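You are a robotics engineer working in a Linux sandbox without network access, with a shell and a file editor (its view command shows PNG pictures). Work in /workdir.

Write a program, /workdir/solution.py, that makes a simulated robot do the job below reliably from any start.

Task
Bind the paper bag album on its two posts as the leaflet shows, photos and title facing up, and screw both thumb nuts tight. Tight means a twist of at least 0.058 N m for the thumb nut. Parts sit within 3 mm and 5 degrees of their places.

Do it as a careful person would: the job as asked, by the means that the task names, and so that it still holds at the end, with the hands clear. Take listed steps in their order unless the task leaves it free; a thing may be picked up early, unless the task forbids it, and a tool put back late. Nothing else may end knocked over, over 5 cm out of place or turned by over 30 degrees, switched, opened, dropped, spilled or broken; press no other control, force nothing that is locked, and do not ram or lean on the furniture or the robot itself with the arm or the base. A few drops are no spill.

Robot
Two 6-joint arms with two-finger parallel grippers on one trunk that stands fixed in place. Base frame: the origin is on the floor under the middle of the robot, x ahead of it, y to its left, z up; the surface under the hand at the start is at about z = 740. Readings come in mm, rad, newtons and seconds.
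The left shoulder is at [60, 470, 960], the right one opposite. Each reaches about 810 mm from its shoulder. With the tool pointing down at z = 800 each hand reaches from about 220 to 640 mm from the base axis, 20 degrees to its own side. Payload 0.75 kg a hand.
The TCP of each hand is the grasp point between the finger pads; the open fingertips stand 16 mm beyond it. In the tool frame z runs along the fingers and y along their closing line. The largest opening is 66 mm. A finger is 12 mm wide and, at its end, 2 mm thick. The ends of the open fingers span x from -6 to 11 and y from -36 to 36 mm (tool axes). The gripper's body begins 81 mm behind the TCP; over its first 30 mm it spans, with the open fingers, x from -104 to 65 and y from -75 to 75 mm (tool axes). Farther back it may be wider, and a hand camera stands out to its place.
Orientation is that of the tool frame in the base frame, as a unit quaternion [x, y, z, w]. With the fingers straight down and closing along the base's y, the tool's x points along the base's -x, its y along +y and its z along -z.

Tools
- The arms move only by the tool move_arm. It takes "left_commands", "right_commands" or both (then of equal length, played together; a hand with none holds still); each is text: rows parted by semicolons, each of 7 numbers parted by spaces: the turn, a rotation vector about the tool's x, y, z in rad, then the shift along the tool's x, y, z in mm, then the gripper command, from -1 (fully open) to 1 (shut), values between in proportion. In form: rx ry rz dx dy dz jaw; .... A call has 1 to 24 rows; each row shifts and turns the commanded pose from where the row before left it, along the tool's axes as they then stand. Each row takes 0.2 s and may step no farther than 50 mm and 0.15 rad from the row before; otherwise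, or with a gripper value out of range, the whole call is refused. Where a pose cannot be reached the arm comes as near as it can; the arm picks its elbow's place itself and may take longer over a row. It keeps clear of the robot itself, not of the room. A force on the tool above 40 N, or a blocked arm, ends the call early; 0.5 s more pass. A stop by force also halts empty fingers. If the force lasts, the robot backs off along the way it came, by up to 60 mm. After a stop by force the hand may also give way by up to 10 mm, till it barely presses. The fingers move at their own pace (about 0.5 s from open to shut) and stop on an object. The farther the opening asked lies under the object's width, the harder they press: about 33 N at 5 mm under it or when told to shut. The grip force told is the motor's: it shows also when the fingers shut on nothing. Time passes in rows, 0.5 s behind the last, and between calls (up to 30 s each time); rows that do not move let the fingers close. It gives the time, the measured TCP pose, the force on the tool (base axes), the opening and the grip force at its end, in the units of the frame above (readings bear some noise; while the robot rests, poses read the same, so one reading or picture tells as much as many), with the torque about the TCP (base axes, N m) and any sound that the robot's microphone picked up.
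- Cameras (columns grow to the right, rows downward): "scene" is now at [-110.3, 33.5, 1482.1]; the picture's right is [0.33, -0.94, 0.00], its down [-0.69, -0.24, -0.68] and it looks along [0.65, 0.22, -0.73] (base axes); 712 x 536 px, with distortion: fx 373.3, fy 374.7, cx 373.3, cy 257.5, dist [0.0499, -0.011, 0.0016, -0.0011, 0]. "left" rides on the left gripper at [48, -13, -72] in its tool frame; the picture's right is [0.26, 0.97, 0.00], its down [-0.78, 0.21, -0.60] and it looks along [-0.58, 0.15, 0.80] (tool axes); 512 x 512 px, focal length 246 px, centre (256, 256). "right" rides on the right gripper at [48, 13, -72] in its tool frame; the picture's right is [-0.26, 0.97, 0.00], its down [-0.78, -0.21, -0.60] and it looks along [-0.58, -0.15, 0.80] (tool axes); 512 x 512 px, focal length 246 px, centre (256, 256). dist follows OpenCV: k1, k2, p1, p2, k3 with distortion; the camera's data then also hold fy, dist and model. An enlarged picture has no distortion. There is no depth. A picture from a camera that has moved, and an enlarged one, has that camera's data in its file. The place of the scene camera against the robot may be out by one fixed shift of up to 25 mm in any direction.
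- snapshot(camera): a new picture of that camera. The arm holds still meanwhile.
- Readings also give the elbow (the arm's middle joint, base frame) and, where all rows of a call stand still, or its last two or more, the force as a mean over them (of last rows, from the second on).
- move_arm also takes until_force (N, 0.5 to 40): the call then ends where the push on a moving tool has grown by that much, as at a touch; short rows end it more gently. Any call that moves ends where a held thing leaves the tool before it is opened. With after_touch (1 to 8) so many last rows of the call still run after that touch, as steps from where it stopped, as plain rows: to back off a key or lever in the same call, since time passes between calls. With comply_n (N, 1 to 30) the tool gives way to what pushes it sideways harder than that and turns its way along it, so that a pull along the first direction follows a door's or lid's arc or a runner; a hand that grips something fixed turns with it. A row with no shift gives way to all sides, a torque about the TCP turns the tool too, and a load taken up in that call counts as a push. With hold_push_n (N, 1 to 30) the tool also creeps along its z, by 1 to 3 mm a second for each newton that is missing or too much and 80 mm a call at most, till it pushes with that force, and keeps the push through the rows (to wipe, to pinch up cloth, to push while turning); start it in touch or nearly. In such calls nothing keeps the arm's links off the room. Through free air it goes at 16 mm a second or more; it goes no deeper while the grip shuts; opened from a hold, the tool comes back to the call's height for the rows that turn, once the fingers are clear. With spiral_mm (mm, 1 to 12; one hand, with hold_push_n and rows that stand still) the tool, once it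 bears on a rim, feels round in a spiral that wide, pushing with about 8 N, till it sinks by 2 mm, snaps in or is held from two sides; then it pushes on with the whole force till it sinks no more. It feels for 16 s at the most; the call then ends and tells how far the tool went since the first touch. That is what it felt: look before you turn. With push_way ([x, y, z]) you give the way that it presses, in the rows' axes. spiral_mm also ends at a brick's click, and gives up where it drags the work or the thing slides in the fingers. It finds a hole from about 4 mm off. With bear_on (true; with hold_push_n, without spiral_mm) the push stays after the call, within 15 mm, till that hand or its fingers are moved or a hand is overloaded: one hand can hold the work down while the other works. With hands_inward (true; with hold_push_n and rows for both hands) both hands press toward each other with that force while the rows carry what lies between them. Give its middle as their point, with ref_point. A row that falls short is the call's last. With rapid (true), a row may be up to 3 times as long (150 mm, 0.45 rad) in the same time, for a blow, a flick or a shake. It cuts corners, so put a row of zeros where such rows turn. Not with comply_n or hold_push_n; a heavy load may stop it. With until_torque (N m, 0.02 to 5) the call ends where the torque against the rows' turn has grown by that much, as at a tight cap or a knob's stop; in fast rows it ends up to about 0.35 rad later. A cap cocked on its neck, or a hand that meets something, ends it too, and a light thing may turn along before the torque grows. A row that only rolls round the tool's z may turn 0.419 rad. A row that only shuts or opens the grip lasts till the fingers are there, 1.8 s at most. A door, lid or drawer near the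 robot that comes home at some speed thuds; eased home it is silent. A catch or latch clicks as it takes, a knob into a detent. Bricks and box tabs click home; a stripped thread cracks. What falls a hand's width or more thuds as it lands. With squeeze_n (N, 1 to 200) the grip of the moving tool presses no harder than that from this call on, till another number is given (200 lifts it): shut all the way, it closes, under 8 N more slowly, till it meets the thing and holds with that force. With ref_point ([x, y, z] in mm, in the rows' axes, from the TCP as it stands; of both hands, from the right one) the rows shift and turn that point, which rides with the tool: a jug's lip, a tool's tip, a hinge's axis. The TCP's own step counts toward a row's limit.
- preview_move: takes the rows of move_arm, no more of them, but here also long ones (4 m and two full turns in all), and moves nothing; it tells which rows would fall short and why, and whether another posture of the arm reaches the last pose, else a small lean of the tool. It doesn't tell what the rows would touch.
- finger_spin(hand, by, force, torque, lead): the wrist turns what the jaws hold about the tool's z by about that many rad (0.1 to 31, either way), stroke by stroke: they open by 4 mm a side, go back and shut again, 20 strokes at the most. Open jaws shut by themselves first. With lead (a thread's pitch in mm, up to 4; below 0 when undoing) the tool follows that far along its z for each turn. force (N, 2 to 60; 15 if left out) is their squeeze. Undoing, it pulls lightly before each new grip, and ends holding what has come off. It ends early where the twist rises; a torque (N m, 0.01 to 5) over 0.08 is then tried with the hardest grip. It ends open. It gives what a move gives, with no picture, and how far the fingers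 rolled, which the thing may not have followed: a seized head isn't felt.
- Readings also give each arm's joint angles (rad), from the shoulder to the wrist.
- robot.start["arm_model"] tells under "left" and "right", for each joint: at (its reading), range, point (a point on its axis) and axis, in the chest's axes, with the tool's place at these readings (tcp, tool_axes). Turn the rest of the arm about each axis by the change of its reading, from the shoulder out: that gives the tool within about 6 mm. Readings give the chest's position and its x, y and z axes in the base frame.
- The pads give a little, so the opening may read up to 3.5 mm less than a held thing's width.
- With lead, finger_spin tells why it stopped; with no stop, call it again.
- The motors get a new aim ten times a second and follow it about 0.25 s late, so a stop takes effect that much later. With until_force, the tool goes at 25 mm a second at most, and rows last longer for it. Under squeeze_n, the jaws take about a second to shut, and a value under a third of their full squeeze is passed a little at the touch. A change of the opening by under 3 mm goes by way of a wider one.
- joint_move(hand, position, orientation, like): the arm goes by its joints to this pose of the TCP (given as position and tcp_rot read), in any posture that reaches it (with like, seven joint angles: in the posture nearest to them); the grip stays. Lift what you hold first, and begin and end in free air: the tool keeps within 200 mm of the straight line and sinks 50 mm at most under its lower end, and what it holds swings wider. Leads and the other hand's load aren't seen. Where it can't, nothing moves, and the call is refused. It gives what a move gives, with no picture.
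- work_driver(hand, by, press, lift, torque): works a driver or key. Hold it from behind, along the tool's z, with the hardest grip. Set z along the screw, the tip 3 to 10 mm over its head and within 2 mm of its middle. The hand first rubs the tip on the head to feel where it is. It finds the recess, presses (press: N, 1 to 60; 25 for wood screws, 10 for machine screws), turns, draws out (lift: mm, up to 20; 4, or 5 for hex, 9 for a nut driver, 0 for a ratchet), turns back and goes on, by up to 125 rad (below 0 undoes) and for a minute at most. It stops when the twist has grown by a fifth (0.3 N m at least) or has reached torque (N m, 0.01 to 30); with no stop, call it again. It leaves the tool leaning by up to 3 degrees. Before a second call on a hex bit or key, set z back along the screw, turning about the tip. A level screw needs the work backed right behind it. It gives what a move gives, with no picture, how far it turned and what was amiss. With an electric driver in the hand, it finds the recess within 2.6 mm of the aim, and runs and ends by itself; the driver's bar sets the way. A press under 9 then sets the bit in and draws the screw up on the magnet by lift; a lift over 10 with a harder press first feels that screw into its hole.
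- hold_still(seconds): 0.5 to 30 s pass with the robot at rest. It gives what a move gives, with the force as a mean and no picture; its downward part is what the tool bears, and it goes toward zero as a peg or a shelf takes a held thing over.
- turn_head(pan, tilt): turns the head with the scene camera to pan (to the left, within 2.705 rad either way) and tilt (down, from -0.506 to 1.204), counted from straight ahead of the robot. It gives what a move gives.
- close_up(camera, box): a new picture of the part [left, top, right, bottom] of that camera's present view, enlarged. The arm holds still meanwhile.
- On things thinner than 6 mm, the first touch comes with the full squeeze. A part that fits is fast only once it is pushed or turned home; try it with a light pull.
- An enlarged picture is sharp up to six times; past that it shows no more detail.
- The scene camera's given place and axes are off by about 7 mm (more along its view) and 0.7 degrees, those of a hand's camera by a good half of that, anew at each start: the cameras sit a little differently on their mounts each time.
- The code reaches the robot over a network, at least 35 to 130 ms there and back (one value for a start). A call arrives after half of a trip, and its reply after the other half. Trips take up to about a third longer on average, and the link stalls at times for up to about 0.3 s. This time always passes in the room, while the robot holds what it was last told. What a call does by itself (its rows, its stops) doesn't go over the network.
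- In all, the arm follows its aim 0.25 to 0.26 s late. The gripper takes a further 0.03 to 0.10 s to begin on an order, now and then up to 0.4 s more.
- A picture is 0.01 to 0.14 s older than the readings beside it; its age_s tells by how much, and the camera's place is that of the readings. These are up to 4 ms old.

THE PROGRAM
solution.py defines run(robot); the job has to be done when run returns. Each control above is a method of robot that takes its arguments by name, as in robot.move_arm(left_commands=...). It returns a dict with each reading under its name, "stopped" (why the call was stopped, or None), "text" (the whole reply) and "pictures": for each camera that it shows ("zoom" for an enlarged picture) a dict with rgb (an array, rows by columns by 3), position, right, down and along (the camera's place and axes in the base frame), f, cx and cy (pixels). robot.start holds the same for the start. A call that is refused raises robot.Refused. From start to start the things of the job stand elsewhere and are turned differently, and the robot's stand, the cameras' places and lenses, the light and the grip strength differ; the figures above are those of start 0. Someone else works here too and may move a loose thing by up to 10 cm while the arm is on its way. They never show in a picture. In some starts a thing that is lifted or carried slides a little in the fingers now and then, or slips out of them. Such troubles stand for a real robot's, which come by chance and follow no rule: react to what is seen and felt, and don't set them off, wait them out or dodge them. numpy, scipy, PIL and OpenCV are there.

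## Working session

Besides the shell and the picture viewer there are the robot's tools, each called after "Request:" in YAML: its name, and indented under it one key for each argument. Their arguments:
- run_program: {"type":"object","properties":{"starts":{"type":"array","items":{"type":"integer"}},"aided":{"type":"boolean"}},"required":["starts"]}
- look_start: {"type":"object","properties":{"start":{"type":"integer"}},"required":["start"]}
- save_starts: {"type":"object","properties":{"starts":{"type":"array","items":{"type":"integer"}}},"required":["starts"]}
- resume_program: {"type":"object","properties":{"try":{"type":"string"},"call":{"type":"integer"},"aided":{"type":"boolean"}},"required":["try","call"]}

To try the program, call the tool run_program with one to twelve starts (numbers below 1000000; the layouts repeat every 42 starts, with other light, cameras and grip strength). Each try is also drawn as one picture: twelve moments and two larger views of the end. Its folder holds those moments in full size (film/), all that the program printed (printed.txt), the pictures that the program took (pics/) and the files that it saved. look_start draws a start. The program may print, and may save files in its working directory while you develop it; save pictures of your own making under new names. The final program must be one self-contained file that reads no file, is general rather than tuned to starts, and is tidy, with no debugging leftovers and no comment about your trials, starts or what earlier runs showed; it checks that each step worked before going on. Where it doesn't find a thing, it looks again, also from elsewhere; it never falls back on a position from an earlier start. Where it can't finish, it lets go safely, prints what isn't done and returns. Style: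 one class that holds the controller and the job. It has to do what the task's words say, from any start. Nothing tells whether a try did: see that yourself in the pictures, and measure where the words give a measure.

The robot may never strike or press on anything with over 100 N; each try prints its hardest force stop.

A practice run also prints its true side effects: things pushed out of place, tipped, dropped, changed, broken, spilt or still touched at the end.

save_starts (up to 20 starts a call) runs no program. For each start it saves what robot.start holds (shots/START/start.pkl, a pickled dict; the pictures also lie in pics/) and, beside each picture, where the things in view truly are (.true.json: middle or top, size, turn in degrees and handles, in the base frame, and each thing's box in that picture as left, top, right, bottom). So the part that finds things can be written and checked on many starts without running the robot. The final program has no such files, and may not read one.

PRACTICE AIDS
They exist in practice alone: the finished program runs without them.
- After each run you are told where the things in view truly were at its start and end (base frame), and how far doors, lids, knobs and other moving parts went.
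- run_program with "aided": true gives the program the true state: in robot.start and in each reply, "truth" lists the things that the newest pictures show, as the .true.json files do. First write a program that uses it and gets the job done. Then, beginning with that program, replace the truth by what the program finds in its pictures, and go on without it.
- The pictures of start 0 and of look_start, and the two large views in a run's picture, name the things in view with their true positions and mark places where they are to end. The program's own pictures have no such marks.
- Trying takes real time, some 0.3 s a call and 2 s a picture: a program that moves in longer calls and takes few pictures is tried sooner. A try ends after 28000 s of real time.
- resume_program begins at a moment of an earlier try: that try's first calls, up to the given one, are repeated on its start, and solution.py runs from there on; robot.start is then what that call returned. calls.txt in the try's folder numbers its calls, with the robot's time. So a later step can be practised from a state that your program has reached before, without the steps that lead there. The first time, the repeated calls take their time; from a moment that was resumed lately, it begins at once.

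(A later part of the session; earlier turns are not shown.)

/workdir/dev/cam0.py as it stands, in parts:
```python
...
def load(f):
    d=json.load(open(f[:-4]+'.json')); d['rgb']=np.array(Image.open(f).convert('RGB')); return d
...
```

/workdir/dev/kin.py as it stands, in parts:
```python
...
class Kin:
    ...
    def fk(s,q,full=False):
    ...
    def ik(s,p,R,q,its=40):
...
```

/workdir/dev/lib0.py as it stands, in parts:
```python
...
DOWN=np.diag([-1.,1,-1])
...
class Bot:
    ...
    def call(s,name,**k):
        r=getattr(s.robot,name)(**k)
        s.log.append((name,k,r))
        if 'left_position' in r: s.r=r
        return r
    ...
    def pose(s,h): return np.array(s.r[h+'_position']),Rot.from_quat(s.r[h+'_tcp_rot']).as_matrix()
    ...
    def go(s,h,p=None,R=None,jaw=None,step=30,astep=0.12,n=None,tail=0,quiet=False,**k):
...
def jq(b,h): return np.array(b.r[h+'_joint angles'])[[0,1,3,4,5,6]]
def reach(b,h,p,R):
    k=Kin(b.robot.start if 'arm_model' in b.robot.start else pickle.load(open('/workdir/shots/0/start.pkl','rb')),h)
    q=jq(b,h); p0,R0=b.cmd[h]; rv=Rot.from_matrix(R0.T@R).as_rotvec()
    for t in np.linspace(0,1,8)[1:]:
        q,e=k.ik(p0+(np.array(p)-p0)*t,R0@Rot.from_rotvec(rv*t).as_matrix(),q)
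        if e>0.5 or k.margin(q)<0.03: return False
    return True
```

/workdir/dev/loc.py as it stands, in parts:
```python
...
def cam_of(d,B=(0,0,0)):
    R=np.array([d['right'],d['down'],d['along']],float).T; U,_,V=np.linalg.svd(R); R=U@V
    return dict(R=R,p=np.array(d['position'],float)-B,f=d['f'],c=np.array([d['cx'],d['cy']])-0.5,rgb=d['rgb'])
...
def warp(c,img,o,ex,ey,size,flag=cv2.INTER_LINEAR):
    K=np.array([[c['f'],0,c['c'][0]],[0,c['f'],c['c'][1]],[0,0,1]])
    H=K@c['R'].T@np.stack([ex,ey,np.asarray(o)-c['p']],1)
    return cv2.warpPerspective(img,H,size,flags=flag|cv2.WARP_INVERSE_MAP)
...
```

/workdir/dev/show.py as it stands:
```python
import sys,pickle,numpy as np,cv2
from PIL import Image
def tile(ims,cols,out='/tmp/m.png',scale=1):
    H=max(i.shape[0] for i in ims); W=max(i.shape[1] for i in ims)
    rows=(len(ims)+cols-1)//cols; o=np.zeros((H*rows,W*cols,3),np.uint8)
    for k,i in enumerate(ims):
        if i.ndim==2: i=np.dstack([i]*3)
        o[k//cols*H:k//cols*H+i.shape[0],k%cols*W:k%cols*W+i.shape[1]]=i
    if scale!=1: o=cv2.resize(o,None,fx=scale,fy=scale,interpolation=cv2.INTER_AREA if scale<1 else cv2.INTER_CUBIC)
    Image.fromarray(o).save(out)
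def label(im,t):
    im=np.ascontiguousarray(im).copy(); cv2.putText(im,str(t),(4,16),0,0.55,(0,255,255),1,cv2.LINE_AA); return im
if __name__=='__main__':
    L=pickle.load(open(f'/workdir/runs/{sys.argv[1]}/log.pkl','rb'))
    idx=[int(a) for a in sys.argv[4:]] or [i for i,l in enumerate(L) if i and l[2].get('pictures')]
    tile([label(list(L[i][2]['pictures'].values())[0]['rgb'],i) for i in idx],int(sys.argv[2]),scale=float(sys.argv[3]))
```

View /tmp/m.png

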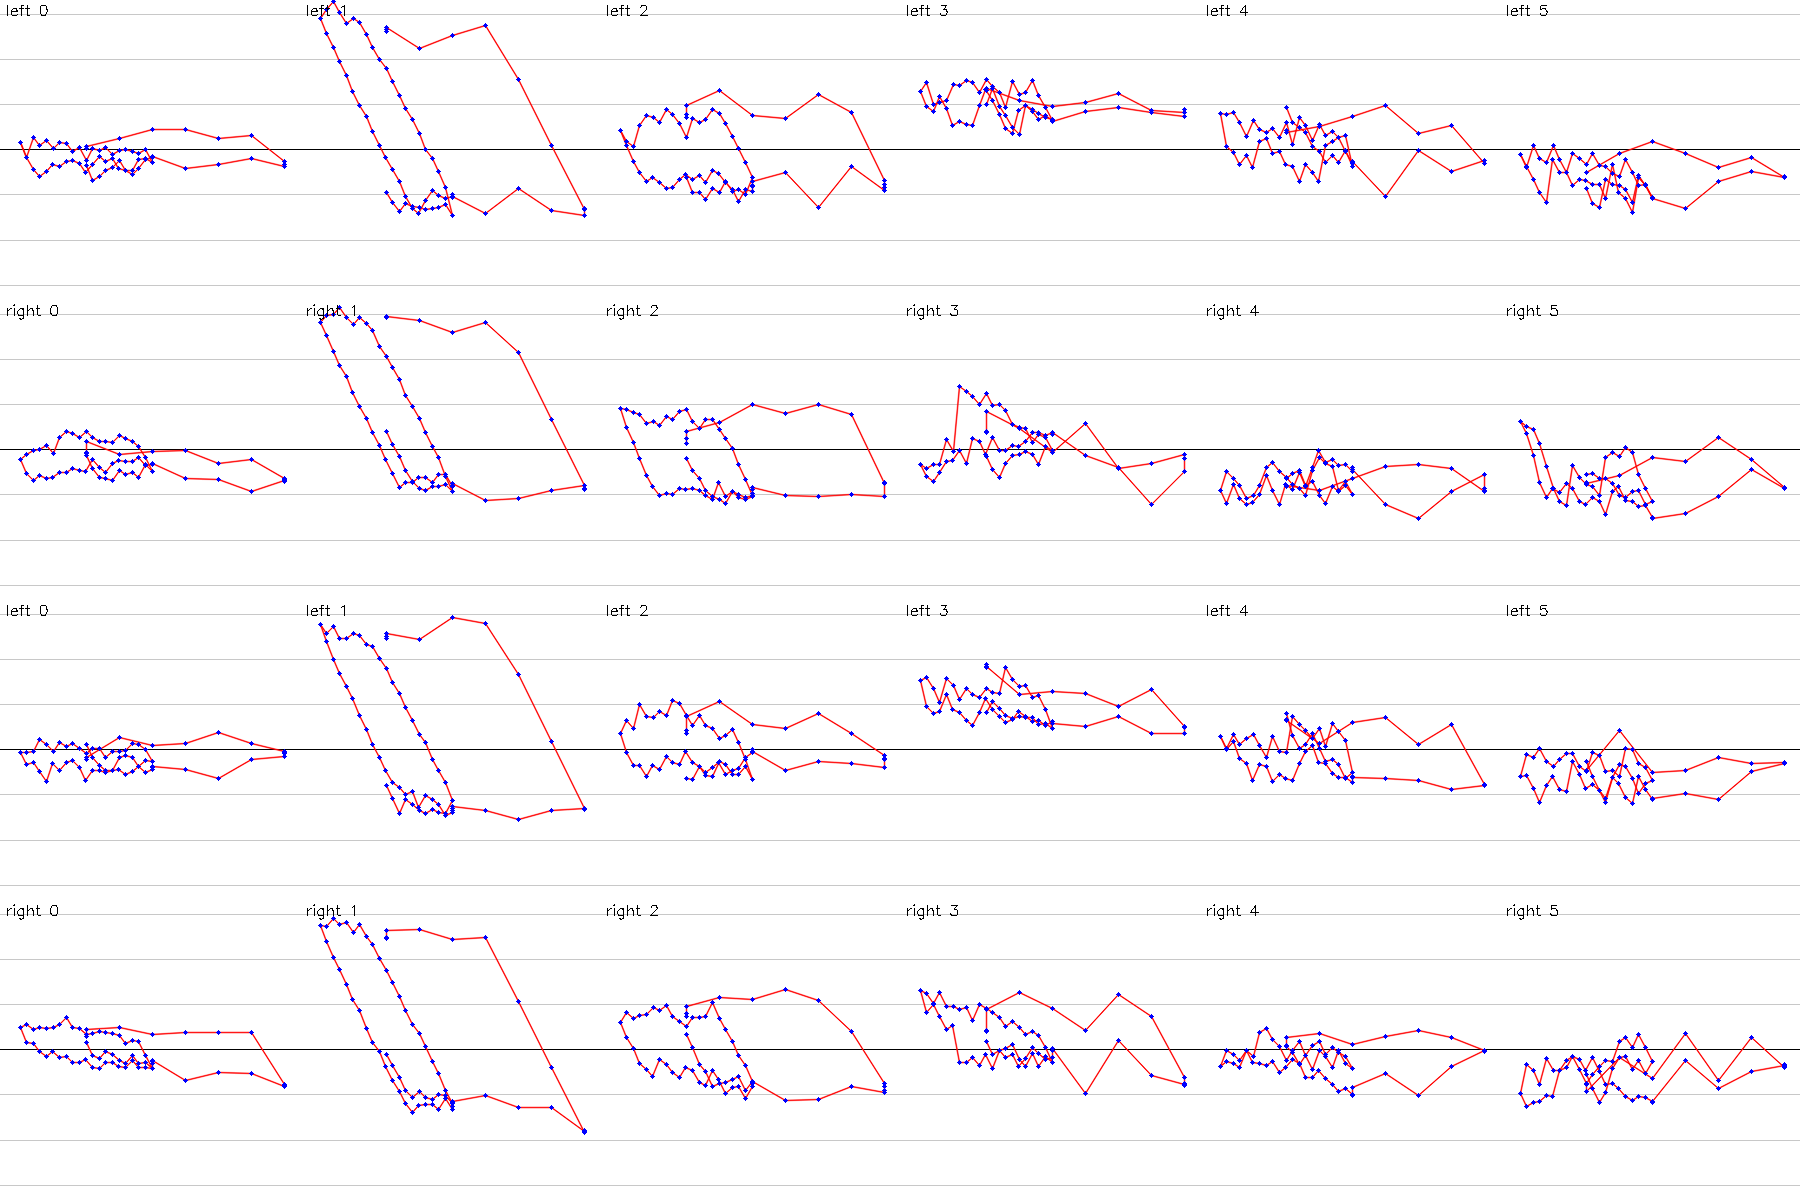

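```bash
cd /workdir; cat > solution.py <<'E'
import sys; sys.path.insert(0,'/workdir/dev')
from lib0 import *
def run(robot):
    b=Bot(robot); out={}
    h='left'; K=Kin(robot.start,h)
    p=[450,300,900.]
    r=b.call('joint_move',hand=h,position=p,orientation=[0,1,0,0]); b.cmd[h]=(np.array(p),DOWN)
    print(r['text'][:400])
    q0,_=K.ik(*b.cmd[h],jq(b,h))
    for j in (0,3,4):
        rec=[]; p0=b.pose(h)[0]; J=K.fk(q0,True)[2][:3,j]
        seq=np.r_[np.arange(0,.018,.001),[.018]*3,np.arange(.018,0,-.001),[0]*3]
        for d in seq:
            b.go(h,*K.fk(q0+d*np.eye(6)[j]),quiet=True)
            rec.append([d,(b.pose(h)[0]-p0)@J/(J@J)])
        out[j]=np.array(rec)
        rec=[]; p0=b.pose(h)[0]
        for d in np.r_[np.arange(0,.016,.001),np.arange(.016,0,-.001)]:
            rows=[]
            for a in (.012,-.009,.006,-.004,0):
                P=K.fk(q0+(d+a)*np.eye(6)[j]); rows+=b.rows(h,*P,-1,n=1); b.cmd[h]=P
            b.call('move_arm',left_commands=';'.join(rows))
            rec.append([d,(b.pose(h)[0]-p0)@J/(J@J)])
        out[j+10]=np.array(rec)
    pickle.dump(out,open('out.pkl','wb'))
E
```

```text
(no output)
```

Request:
run_program:
  starts: [8,13]

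```text
start 8: the program ran to its end; ended at 258 s after 223 calls; force stops 0; side effects: none; picture: runs/009_start8/film.png
truly, at the start (base frame, mm): paper bag page middle [521.0, -155.0, 819.0], turned -180.0 degrees; spacer strip middle [373.0, 37.0, 760.0], turned -138.0 degrees; paper bag page middle [347.0, -155.0, 819.0], turned -180.0 degrees; spacer strip middle [430.0, 252.0, 760.0], turned -175.0 degrees; paper bag page middle [463.0, -155.0, 819.0], turned -180.0 degrees; spacer strip middle [325.0, 191.0, 760.0], turned -28.0 degrees; paper bag page middle [405.0, -155.0, 819.0], turned -180.0 degrees; spacer strip middle [580.0, 225.0, 760.0], turned 161.0 degrees; floral front cover middle [582.0, -155.0, 822.0], turned -18.0 degrees; thumb nut middle [466.0, -9.0, 765.0], turned 21.0 degrees; thumb nut middle [616.0, 403.0, 765.0], turned 107.0 degrees; post-bound back cover middle [505.0, 80.0, 826.0], turned -90.0 degrees; binding project board middle [465.0, 80.0, 774.0], turned -90.0 degrees
truly, at the end (base frame, mm): paper bag page middle [521.0, -155.0, 819.0], turned -180.0 degrees; spacer strip middle [373.0, 37.0, 760.0], turned -138.0 degrees; paper bag page middle [347.0, -155.0, 819.0], turned -180.0 degrees; spacer strip middle [430.0, 252.0, 760.0], turned -175.0 degrees; paper bag page middle [463.0, -155.0, 819.0], turned -180.0 degrees; spacer strip middle [325.0, 191.0, 760.0], turned -28.0 degrees; paper bag page middle [405.0, -155.0, 819.0], turned -180.0 degrees; spacer strip middle [580.0, 225.0, 760.0], turned 161.0 degrees; floral front cover middle [582.0, -155.0, 822.0], turned -18.0 degrees; thumb nut middle [466.0, -9.0, 765.0], turned 21.0 degrees; post-bound back cover middle [505.0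, 80.0, 826.0], turned -90.0 degrees; binding project board middle [465.0, 80.0, 774.0], turned -90.0 degrees; cloth middle [674.0, 583.0, 746.0], its own corners [[536.0, 685.0, 743.0], [535.0, 478.0, 745.0], [825.0, 503.0, 741.0], [812.0, 641.0, 741.0]], 59% lying open; album binding leaflet middle [772.0, 21.0, 873.0], turned -94.0 degrees
t: 1.3
left_position: [449.0, 298.8, 897.4]
left_tcp_rot: [-0.002, 1.0, 0.002, -0.005]
left_ft_force: [1.6, 0.8, 2.7]
left_ft_torque: [0.06, 0.18, -0.01]
left_grip_width: 66.0
left_gripper_force: 0.0
left_joint angles: [0.414, 0.337, 0.0, 1.669, 0.002, 1.148, 0.415]
left_elbow: [202.1, 408.0, 1223.0]
right_position: [322.3, -146.9, 1032.4]
right_tcp_rot: [-0.001, 1.0, -0.004, -0.004]
right_ft_forc

start 13: the program ran to its end; ended at 244 s after 223 calls; force stops 0; side effects: none; picture: runs/009_start13/film.png
truly, at the start (base frame, mm): paper bag page middle [521.0, -205.0, 819.0], turned -180.0 degrees; spacer strip middle [328.0, 257.0, 760.0], turned 23.0 degrees; paper bag page middle [347.0, -205.0, 819.0], turned -180.0 degrees; spacer strip middle [493.0, 157.0, 760.0], turned -71.0 degrees; paper bag page middle [463.0, -205.0, 819.0], turned -180.0 degrees; spacer strip middle [371.0, -13.0, 760.0], turned -6.0 degrees; paper bag page middle [405.0, -205.0, 819.0], turned -180.0 degrees; spacer strip middle [358.0, 138.0, 760.0], turned 52.0 degrees; floral front cover middle [582.0, -205.0, 822.0], turned -17.0 degrees; thumb nut middle [570.0, 150.0, 765.0], turned -97.0 degrees; thumb nut middle [487.0, 307.0, 765.0], turned -37.0 degrees; post-bound back cover middle [505.0, 30.0, 826.0], turned -90.0 degrees; binding project board middle [465.0, 30.0, 774.0], turned -90.0 degrees
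truly, at the end (base frame, mm): paper bag page middle [521.0, -205.0, 819.0], turned -180.0 degrees; spacer strip middle [328.0, 257.0, 760.0], turned 23.0 degrees; paper bag page middle [347.0, -205.0, 819.0], turned -180.0 degrees; spacer strip middle [493.0, 157.0, 760.0], turned -71.0 degrees; paper bag page middle [463.0, -205.0, 819.0], turned -180.0 degrees; spacer strip middle [371.0, -13.0, 760.0], turned -6.0 degrees; paper bag page middle [405.0, -205.0, 819.0], turned -180.0 degrees; spacer strip middle [358.0, 138.0, 760.0], turned 52.0 degrees; floral front cover middle [582.0, -205.0, 822.0], turned -17.0 degrees; thumb nut middle [570.0, 150.0, 765.0], turned -97.0 degrees; thumb nut middle [487.0, 307.0, 765.0], turned -37.0 degrees; post-bound back cover middle [505.0, 30.0, 826.0], turned -90.0 degrees; binding project board middle [465.0, 30.0, 774.0], turned -90.0 degrees; cloth middle [674.0, 533.0, 746.0], its own corners [[536.0, 635.0, 743.0], [535.0, 428.0, 745.0], [825.0, 453.0, 741.0], [812.0, 591.0, 741.0]], 59% lying open
t: 1.3
left_position: [447.2, 299.3, 882.8]
left_tcp_rot: [-0.001, 1.0, 0.009, -0.019]
left_ft_force: [9.5, -2.7, -1.6]
left_ft_torque: [-0.01, 0.14, 0.05]
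left_grip_width: 65.9
left_gripper_force: 0.0
left_joint angles: [0.415, 0.372, 0.0, 1.669, -0.002, 1.145, 0.417]
left_elbow: [210.0, 403.9, 1218.0]
right_position: [321.0, -268.5, 1132.8]
right_tcp_rot: [-0.001, 1.0, -0.004, -0.004]
right_ft_f
```

```bash
cd /workdir; cat > /tmp/b.py <<'E'
import sys,pickle,glob; sys.path.insert(0,'dev')
from show import *
ims=[]
for f in sorted(glob.glob('runs/009*/out.pkl')):
  o=pickle.load(open(f,'rb'))
  for h in o:
        r=o[h]
        im=np.full((400,300,3),255,np.uint8)
        for v in np.arange(-.01,.031,.002): cv2.line(im,(0,int(300-v*13000)),(300,int(300-v*13000)),(200,200,200) if abs(v)>1e-6 else (0,0,0))
        P=np.c_[20+(r[:,0])*13000,300-(r[:,1])*13000].astype(np.int32)
        cv2.polylines(im,[P],False,(255,0,0),1,cv2.LINE_AA)
        for p in P: cv2.circle(im,tuple(p.tolist()),2,(0,0,255),-1)
        cv2.putText(im,f'{h}',(5,15),0,0.5,(0,0,0)); ims.append(im)
tile(ims,6)
E
python3 /tmp/b.py
```

```text
(no output)
```

View /tmp/m.png

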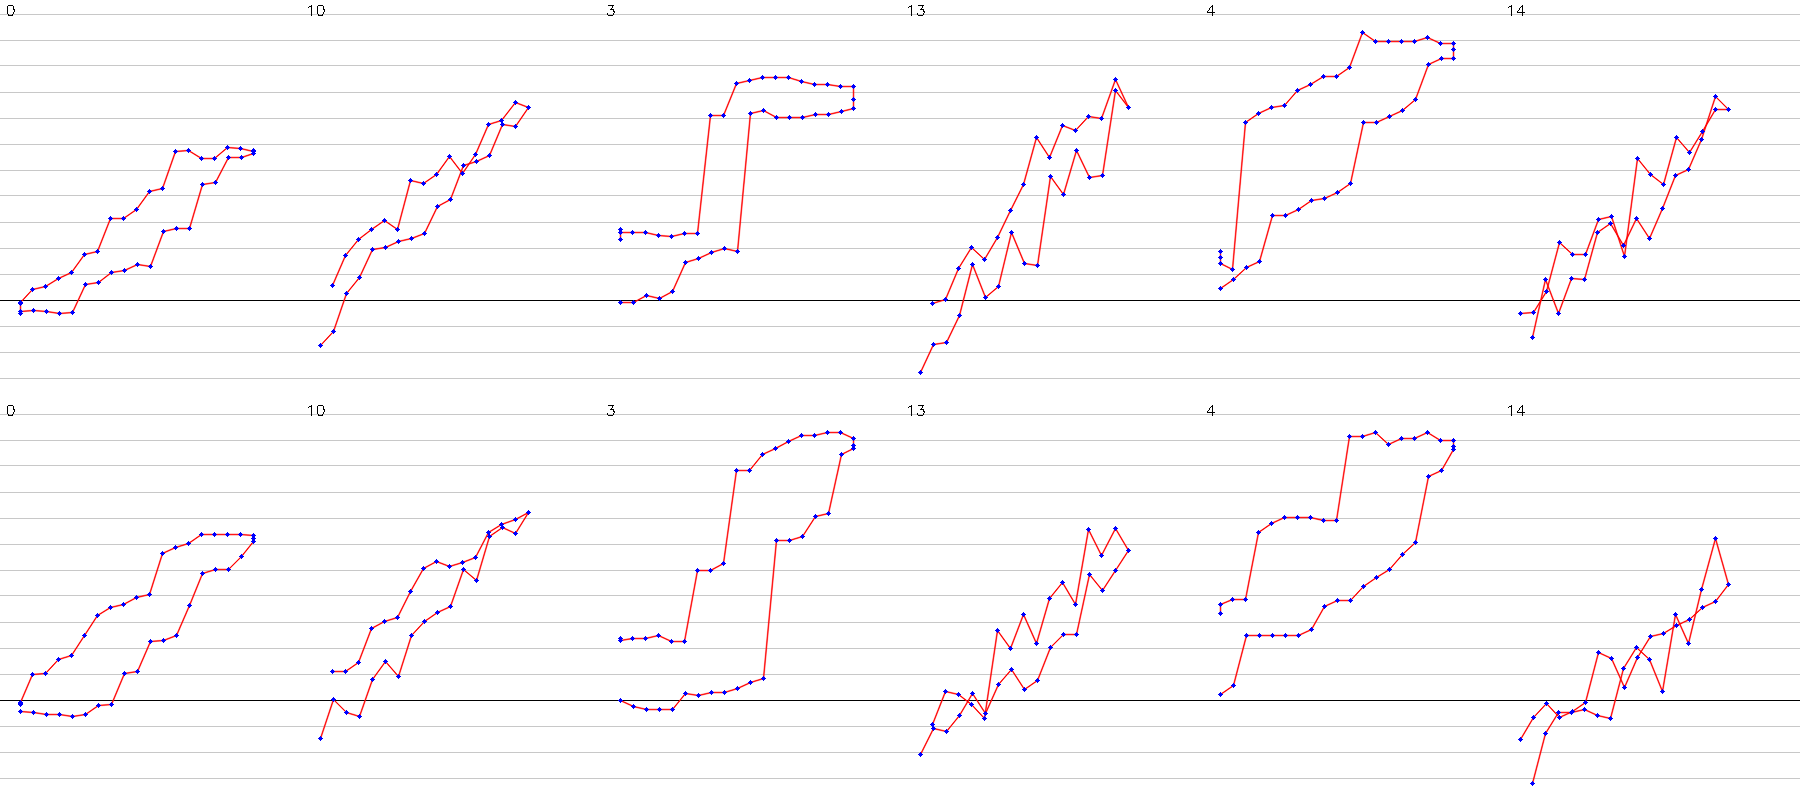

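```bash
cd /workdir
cat > /tmp/b.py <<'E'
import sys,pickle,json; sys.path.insert(0,'dev')
from loc import *; from cam0 import load; from show import *; from kin import Kin
np.set_printoptions(precision=2, suppress=True, linewidth=200)
for s in (37,38):
  for c in ('scene','left','right'):
    for x in json.load(open(f'shots/{s}/pics/000_{c}.true.json'))['things']:
        if 'leaflet' in x['name']: print(x)
st=pickle.load(open('shots/0/start.pkl','rb'))
for h in ('left','right'):
    K=Kin(st,h); p,R,J,pts=K.fk(np.zeros(6),True); print(p,R.tolist().__repr__()[:0],R.ravel(),'\n',pts.ravel(),'\n',J[3:].T.ravel())
from collections import Counter
print(Counter(tuple([x for x in json.load(open(f'shots/{s}/pics/000_scene.true.json'))['things'] if 'board' in x['name']][0]['centre'][:2]) for s in range(42)))
c=cam_of(load('runs/004_start0/pics/002_scene.png')); c['p']+=[-10.7,13.5,-17]
a=warp(c,c['rgb'],[400,700,833],[0,-1,0],[-1,0,0],(1100,500))
for x in range(0,401,50): cv2.line(a,(0,400-x),(1100,400-x),(0,255,0),1); cv2.putText(a,str(x),(5,398-x),0,.4,(0,255,0))
for y in range(-400,701,100): cv2.putText(a,'|'+str(y),(700-y,490),0,.4,(0,255,0))
tile([a],1)
E
python3 /tmp/b.py
```

```text
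{'name': 'album binding leaflet', 'centre': [752.0, -15.0, 873.0], 'size': [420.0, 193.0, 265.0], 'yaw': -98.0, 'tilt': 0, 'foot_top_z': [740.0, 1005.0], 'box': [388, 82, 575, 226]}
{'name': 'album binding leaflet', 'centre': [752.0, -15.0, 873.0], 'size': [420.0, 193.0, 265.0], 'yaw': -98.0, 'tilt': 0, 'foot_top_z': [740.0, 1005.0], 'box': [18, 276, 280, 494]}
{'name': 'album binding leaflet', 'centre': [752.0, -15.0, 873.0], 'size': [420.0, 193.0, 265.0], 'yaw': -98.0, 'tilt': 0, 'foot_top_z': [740.0, 1005.0], 'box': [292, 265, 512, 440]}
{'name': 'album binding leaflet', 'centre': [711.0, 190.0, 873.0], 'size': [420.0, 193.0, 265.0], 'yaw': -93.0, 'tilt': 0, 'foot_top_z': [740.0, 1005.0], 'box': [312, 63, 482, 209]}
{'name': 'album binding leaflet', 'centre': [711.0, 190.0, 873.0], 'size': [420.0, 193.0, 265.0], 'yaw': -93.0, 'tilt': 0, 'foot_top_z': [740.0, 1005.0], 'box': [129, 264, 393, 496]}
{'name': 'album binding leaflet', 'centre': [711.0, 190.0, 873.0], 'size': [420.0, 193.0, 265.0], 'yaw': -93.0, 'tilt': 0, 'foot_top_z': [740.0, 1005.0], 'box': [393, 277, 512, 325]}
[ 119.5   470.   1759.79]  [ 1.  0. -0. -0.  1. -0.  0.  0.  1.] 
 [  60.1   470.    912.     60.1   470.    960.    119.61  469.96 1260.05  119.68  469.99 1460.02  119.65  470.02 1560.07  119.66  469.94 1664.78] 
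 [ 0.  0. -1.  0.  1.  0.  0.  1.  0. -0. -0. -1. -0.  1.  0.  0.  0. -1.]
[ 119.6  -469.93 1759.72]  [ 1. -0. -0.  0.  1.  0.  0. -0.  1.] 
 [  60.1  -470.    911.9    60.1  -470.    960.    119.63 -469.99 1259.97  119.6  -469.98 1459.96  119.69 -469.99 1560.01  119.72 -469.95 1664.71] 
 [ 0.  0.  1.  0.  1.  0.  0.  1. -0.  0.  0.  1. -0.  1. -0.  0.  0.  1.]
Counter({(465.0, 80.0): 10, (465.0, -20.0): 7, (465.0, 180.0): 5, (465.0, 30.0): 4, (515.0, -20.0): 3, (515.0, 30.0): 3, (415.0, 130.0): 2, (465.0, 130.0): 2, (415.0, 80.0): 2, (465.0, -70.0): 1, (415.0, -70.0): 1, (515.0, 80.0): 1, (515.0, -70.0): 1})
```

View /tmp/m.png

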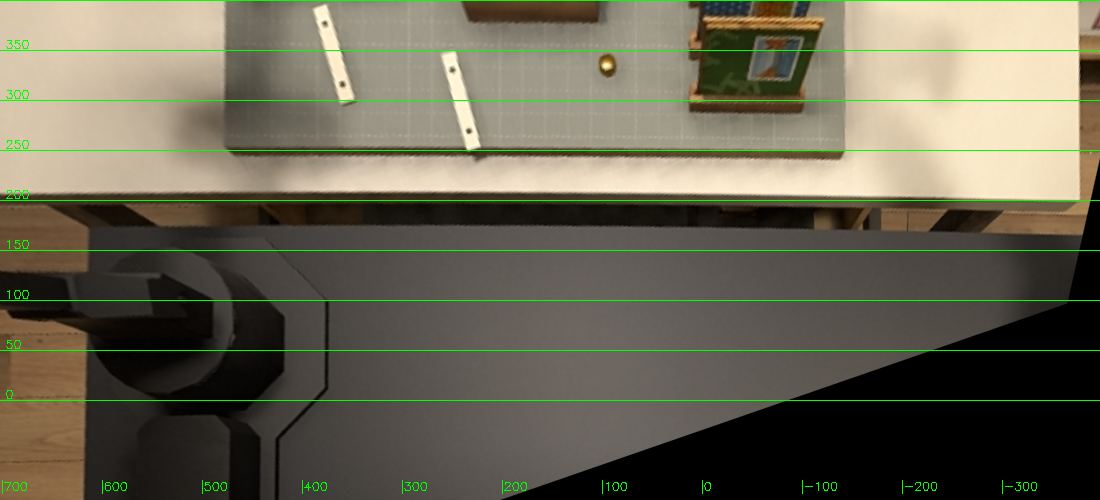

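```bash
cd /workdir; ls; ls dev runs; cat dev/lib0.py dev/kin.py dev/loc.py
```

```text
dev
pics
runs
shots
solution.py
start0
dev:
__pycache__
cam0.py
kin.py
lib0.py
loc.py
mont.py
show.py

runs:
004_start0
005_start0
006_start0
007_start13
007_start19
007_start8
008_start13
008_start8
009_start13
009_start8
import numpy as np, os, sys, pickle
from scipy.spatial.transform import Rotation as Rot
np.set_printoptions(precision=2, suppress=True, linewidth=200)
DOWN=np.diag([-1.,1,-1])
def rz(a): return Rot.from_euler('z',a,degrees=True).as_matrix()
def ry(a): return Rot.from_euler('y',a,degrees=True).as_matrix()
def rx(a): return Rot.from_euler('x',a,degrees=True).as_matrix()
class Bot:
    def __init__(s,robot):
        s.robot=robot; s.r=robot.start; s.log=[('start',{},robot.start)]
        s.cmd={h:s.pose(h) for h in ('left','right')}
        s.jaw={h:-1. for h in ('left','right')}
    def call(s,name,**k):
        r=getattr(s.robot,name)(**k)
        s.log.append((name,k,r))
        if 'left_position' in r: s.r=r
        return r
    def save(s): pickle.dump(s.log,open('log.pkl','wb'))
    def pose(s,h): return np.array(s.r[h+'_position']),Rot.from_quat(s.r[h+'_tcp_rot']).as_matrix()
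    def rows(s,h,p,R,jaw,step=30,astep=0.12,n=None):
        p0,R0=s.cmd[h]
        rv=Rot.from_matrix(R0.T@R).as_rotvec()
        n=n or max(1,int(np.ceil(max(np.linalg.norm(p-p0)/step,np.linalg.norm(rv)/astep))))
        out=[]
        for i in range(n):
            Ri=R0@Rot.from_rotvec(rv*i/n).as_matrix()
            d=Ri.T@(p-p0)/n
            out.append(' '.join('%.5f'%v for v in [*(rv/n),*d,jaw]))
        return out
    def go(s,h,p=None,R=None,jaw=None,step=30,astep=0.12,n=None,tail=0,quiet=False,**k):
        p=s.cmd[h][0] if p is None else np.array(p,float); R=s.cmd[h][1] if R is None else R
        jaw=s.jaw[h] if jaw is None else jaw
        rows=s.rows(h,p,R,jaw,step,astep,n)+['0 0 0 0 0 0 %.4f'%jaw]*tail
        for i in range(0,len(rows),24):
            r=s.call('move_arm',**{h+'_commands':';'.join(rows[i:i+24])},**k)
            if r['stopped']: break
        s.cmd[h]=(p,R); s.jaw[h]=jaw
        pm,Rm=s.pose(h)
        if not quiet: print(len(s.log)-1,h,'t',r['t'],'cmd',p,'err',pm-p,np.degrees(Rot.from_matrix(Rm@R.T).as_rotvec()),'F',r[h+'_ft_force'],'w',r[h+'_grip_width'],r[h+'_gripper_force'],r['stopped'] or '')
        return r
from kin import Kin
def jq(b,h): return np.array(b.r[h+'_joint angles'])[[0,1,3,4,5,6]]
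def reach(b,h,p,R):
    k=Kin(b.robot.start if 'arm_model' in b.robot.start else pickle.load(open('/workdir/shots/0/start.pkl','rb')),h)
    q=jq(b,h); p0,R0=b.cmd[h]; rv=Rot.from_matrix(R0.T@R).as_rotvec()
    for t in np.linspace(0,1,8)[1:]:
        q,e=k.ik(p0+(np.array(p)-p0)*t,R0@Rot.from_rotvec(rv*t).as_matrix(),q)
        if e>0.5 or k.margin(q)<0.03: return False
    return True
import numpy as np, cv2
from scipy.spatial.transform import Rotation as Rot
def rotv(v): return cv2.Rodrigues(np.asarray(v,float))[0]
def vrot(R): return Rot.from_matrix(R).as_rotvec()
class Kin:
    def __init__(s,start,h):
        m=start['arm_model'][h]; k=[0,1,3,4,5,6]
        s.at=np.array(m['at'])[k]; s.rng=np.array(m['range'])[k]
        s.pt=np.array(m['point'])[k]+start['chest position']; s.ax=np.array(m['axis'])[k]; s.ax/=np.linalg.norm(s.ax,axis=1)[:,None]
        s.p=np.array(m['tcp'])+start['chest position']; s.R=Rot.from_matrix(np.array(m['tool_axes']).T).as_matrix()
    def fk(s,q,full=False):
        R=np.eye(3); t=np.zeros(3); pts=[];axs=[]
        for a,c,d in zip(s.ax,s.pt,q-s.at):
            pts.append(R@c+t); axs.append(R@a)
            Q=rotv(a*d); t=t+R@(c-Q@c); R=R@Q
        p,R=R@s.p+t,R@s.R
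        if not full: return p,R
        pts,axs=np.array(pts),np.array(axs)
        return p,R,np.vstack([np.cross(axs,p-pts).T,axs.T]),pts
    def ik(s,p,R,q,its=40):
        q=np.array(q,float); W=np.array([1,1,1,200,200,200.])
        for _ in range(its):
            p0,R0,J,_=s.fk(q,True)
            e=np.r_[p-p0,vrot(R@R0.T)]*W
            if np.linalg.norm(e)<0.01: break
            J=J*W[:,None]
            d=np.linalg.solve(J.T@J+25*np.eye(6),J.T@e)
            q+=d*min(1,0.4/np.abs(d).max())
        return q,np.linalg.norm(e)
    def margin(s,q): return np.minimum(q-s.rng[:,0],s.rng[:,1]-q).min()
import numpy as np, cv2
from scipy.spatial.transform import Rotation as Rot
PITCH=25.4; G0=np.array([0.0,12.7]); TOP=758.
HALF=np.array([165.,345.])
BOXES=[((-26,-72,758),(106,72,815)),((-132,-298,758),(130,-172,775))]
OFF=[np.array([0.0, 0.0, 0.0, 0.0, 0.0, 0.0, 0.0, 0.0, 0.0, 0.0, 0.0, 0.0, 0.0, 0.0, -0.18, 0.03, 0.03, 0.08, -0.13, 0.13, 0.15, 0.14, -0.02, 0.19, -0.18, -0.18, -0.36, 0.0, 0.0, 0.0, 0.0, 0.0, 0.0, 0.0, 0.0, 0.0, 0.0, 0.0, 0.0, 0.0, 0.0]),np.array([0.0, 0.0, 0.0, 0.0, 0.0, 0.0, 0.0, -0.07, 0.12, -0.33, -0.22, -0.02, 0.2, -0.13, 0.02, 0.24, 0.46, -0.14, 0.01, 0.21, -0.16, -0.34, 0.06, -0.31, -0.09, -0.21, 0.11, -0.03, 0.17, -0.07, 0.16, 0.01, 0.21, 0.0, 0.0, 0.0, 0.0, 0.0, 0.0, 0.0, 0.0])]
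def rotv(v): return cv2.Rodrigues(np.asarray(v,float))[0]
def vrot(R): return Rot.from_matrix(R).as_rotvec()
def cam_of(d,B=(0,0,0)):
    R=np.array([d['right'],d['down'],d['along']],float).T; U,_,V=np.linalg.svd(R); R=U@V
    return dict(R=R,p=np.array(d['position'],float)-B,f=d['f'],c=np.array([d['cx'],d['cy']])-0.5,rgb=d['rgb'])
def project(c,P):
    q=(np.asarray(P,float)-c['p'])@c['R']
    return q[...,:2]/np.maximum(q[...,2:],1e-3)*c['f']+c['c']
def rays(c,uv):
    q=(np.asarray(uv,float)-c['c'])/c['f']
    return np.concatenate([q,np.ones_like(q[...,:1])],-1)@c['R'].T
def hit(c,uv,z):
    d=rays(c,uv); return c['p']+d*((z-c['p'][2])/np.minimum(d[...,2:],-1e-6))
def warp(c,img,o,ex,ey,size,flag=cv2.INTER_LINEAR):
    K=np.array([[c['f'],0,c['c'][0]],[0,c['f'],c['c'][1]],[0,0,1]])
    H=K@c['R'].T@np.stack([ex,ey,np.asarray(o)-c['p']],1)
    return cv2.warpPerspective(img,H,size,flags=flag|cv2.WARP_INVERSE_MAP)
def inside(c,P,m=0):
    uv=project(c,P); h,w=c['rgb'].shape[:2]
    return (((np.asarray(P)-c['p'])@c['R'][:,2])>5)&(uv[...,0]>m)&(uv[...,1]>m)&(uv[...,0]<w-1-m)&(uv[...,1]<h-1-m)
def mat_layers(c):
    f=cv2.GaussianBlur(c['rgb'].astype(np.float32),(0,0),2.0)
    lg=np.log(f+8); ch=lg[...,[0,2]]-lg[...,1:2]
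    G=np.stack(np.meshgrid(np.arange(-160,161,5.),np.arange(-170,341,5.),[TOP]),-1).reshape(-1,3)
    G=G[inside(c,G)&~((np.abs(G[:,0]-40)<75)&(np.abs(G[:,1])<80))]
    u,v=np.round(project(c,G)).astype(int).T
    k=(f[v,u,1]>45)&(ch[v,u,0]<0.3)&(ch[v,u,1]>-0.55)
    if k.sum()<12: return None
    s=ch[v[k],u[k]]; s=s[::max(1,len(s)//400)]
    near=(np.abs(s[:,None]-s[None])<[0.02,0.035]).all(-1)
    mat=s[near[near.sum(1).argmax()]].mean(0)
    g=np.log(c['rgb'].astype(np.float32).mean(-1)+12)
    sm=cv2.GaussianBlur(g,(0,0),1.2); ker=np.ones((7,7),np.uint8)
    ok=(np.abs(ch-mat)<[0.065,0.1]).all(-1)&(f[...,1]>30)&(cv2.dilate(sm,ker)-cv2.erode(sm,ker)<0.25)
    ok[:2]=ok[-2:]=False; ok[:,:2]=ok[:,-2:]=False
    c['mat']=mat
    return g,cv2.erode(ok.astype(np.uint8),np.ones((3,3),np.uint8))
def marks(c,layers,slack,band):
    res=0.5
    G=np.stack(np.meshgrid(np.arange(-HALF[0]-slack,HALF[0]+slack+1,5),np.arange(-HALF[1]-slack,HALF[1]+slack+1,5),[TOP]),-1).reshape(-1,3)
    G=G[inside(c,G)&(np.linalg.norm(G-c['p'],axis=1)<3.5*(c['p'][2]-TOP))]
    if len(G)<20: return None
    lo,hi=G.min(0),G.max(0); size=tuple(((hi-lo)[:2]/res).astype(int)+1)
    fine=np.median((G-c['p'])@c['R'][:,2])/c['f']
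    g=layers[0] if fine>0.4 else cv2.GaussianBlur(layers[0],(0,0),0.2/fine)
    g=warp(c,g,lo,[res,0,0],[0,res,0],size); m=warp(c,layers[1],lo,[res,0,0],[0,res,0],size,cv2.INTER_NEAREST)
    m=cv2.erode(m,np.ones((5,5),np.uint8)).astype(np.float32)
    sg=1.8; x=np.arange(-7,8); ker=(1-(x/sg)**2)*np.exp(-x**2/2/sg**2); ker-=ker.mean(); ker/=np.abs(ker).sum()/2
    out=[]
    for fam in (0,1):
        a,b=(g,m) if fam==0 else (g.T,m.T)
        r=cv2.filter2D(a,-1,ker[None].astype(np.float32))*b
        n=int(band/res); nb=len(r)//n
        if nb<1: return None
        cov=b[:nb*n].reshape(nb,n,-1).sum(1); pr=r[:nb*n].reshape(nb,n,-1).sum(1)/np.maximum(cov,1)
        mid=(b[:nb*n].reshape(nb,n,-1)*np.arange(n)[:,None]).sum(1)/np.maximum(cov,1)
        good=cv2.erode((cov>0.6*n).astype(np.uint8),np.ones((1,3),np.uint8))>0
        if good.sum()<50: return None
        noise=1.48*np.median(np.abs(pr[good]))+5e-4
        pk=good&(pr>=cv2.dilate(pr,np.ones((1,21),np.uint8)))&(pr>1.8*noise); pk[:,0]=pk[:,-1]=False
        i,j=np.nonzero(pk); l,z,rr=pr[i,j-1],pr[i,j],pr[i,j+1]
        P=np.zeros((len(i),3)); P[:,fam]=(j+0.5*(l-rr)/np.minimum(l+rr-2*z,-1e-9))*res; P[:,1-fam]=(i*n+mid[i,j])*res
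        out.append(np.c_[project(c,P+lo),np.full(len(i),fam),np.minimum(z/noise/6,1)])
    out=np.vstack(out)
    return out[:,:2],out[:,2].astype(int),out[:,3]
def resid(P,fam):
    x=P[np.arange(len(P)),fam]-G0[fam]; k=np.round(x/PITCH)
    return x-k*PITCH-np.array(OFF)[fam,np.clip(k+20,0,40).astype(int)],k
def refine(c,M,scales,prior=None,sd=(10,0.1)):
    uv,fam,s=M; idx=np.arange(len(uv)); c=dict(c); prior=prior or dict(c)
    W=np.diag([sd[0]**-2]*3+[sd[1]**-2]*3)
    for sc in scales:
        P=hit(c,uv,TOP); d=P-c['p']
        res,k=resid(P,fam)
        a=np.eye(3)[fam]; a[:,2]=-d[idx,fam]/d[:,2]
        J=np.hstack([a,np.cross(d,a)])
        sig=np.hypot(0.12,0.2*np.linalg.norm(a,axis=1)*(d@c['R'][:,2])/c['f']/s)
        w=1/(1+(res/np.maximum(sc,2.5*sig))**2)**2
        H=(J.T*w/sig**2)@J
        x=-np.linalg.solve(H+W,(J.T*w/sig**2)@res+W@np.r_[c['p']-prior['p'],vrot(c['R']@prior['R'].T)])
        c['p']=c['p']+x[:3]; c['R']=rotv(x[3:])@c['R']
    w=s*np.exp(-(res/0.7)**2)
    c.update(score=w.sum(),frac=w.sum()/s.sum(),H=H,uv=uv,inl=np.abs(res)<0.7,P=P,fam=fam,res=res,k=k,sig=sig,rms=np.sqrt(np.mean(res[np.abs(res)<0.7]**2)))
    return c
def locate(c0,ang=6.,dz=10.,slack=30):
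    c0=dict(c0); layers=mat_layers(c0)
    if layers is None: return None
    M=marks(c0,layers,slack,12)
    if M is None or len(M[0])<15: return None
    uv,fam,s=M
    k=np.argsort(-s,kind='stable')[:len(s)*3//4]; k=np.sort(k)[::max(1,len(k)//200)]
    d=rays(c0,uv[k]); h=c0['p'][2]-TOP
    a=np.radians(np.linspace(-ang,ang,2*int(np.ceil(ang/1.3))+1))
    V=np.stack(np.meshgrid(a,a,a),-1).reshape(-1,3); V=V[np.linalg.norm(V,axis=1)<=a[-1]*1.3]
    Rs=Rot.from_rotvec(V).as_matrix()
    D=np.einsum('rij,nj->rni',Rs,d); X=(-D[:,np.arange(len(k)),fam[k]]/np.minimum(D[...,2],-1e-3)).astype(np.float32)
    hs=h+np.linspace(-dz,dz,2*int(np.ceil(dz/h/0.015))+1)
    sel=np.stack([(fam[k]==0)*s[k],(fam[k]==1)*s[k]],1).astype(np.float32)
    ph=(2*np.pi/PITCH*hs).astype(np.float32)[:,None,None]*X
    Z=np.cos(ph)@sel+1j*(np.sin(ph)@sel)
    sc=np.abs(Z).sum(-1); best=None
    for b in np.argsort(-sc.ravel())[:4]:
        i,j=np.unravel_index(b,sc.shape)
        p=c0['p'].copy(); p[2]=TOP+hs[i]
        p[:2]+=(G0-np.angle(Z[i,j])*PITCH/2/np.pi-p[:2]+PITCH/2)%PITCH-PITCH/2
        c=refine(dict(c0,p=p,R=Rs[j]@c0['R']),M,(3,2,2,1.5,1,0.7))
        if best is None or c['score']>best['score']: best=c
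    best['p'][:2]-=np.round((best['p']-c0['p'])[:2]/PITCH)*PITCH
    M=marks(best,layers,-2,16)
    if M is None: return None
    c=refine(best,M,(1,0.7,0.5,0.4,0.4),c0,(dz,np.radians(ang)))
    c['sd']=np.sqrt(np.diag(np.linalg.inv(c['H']+np.eye(6)*1e-3)))
    return c
```

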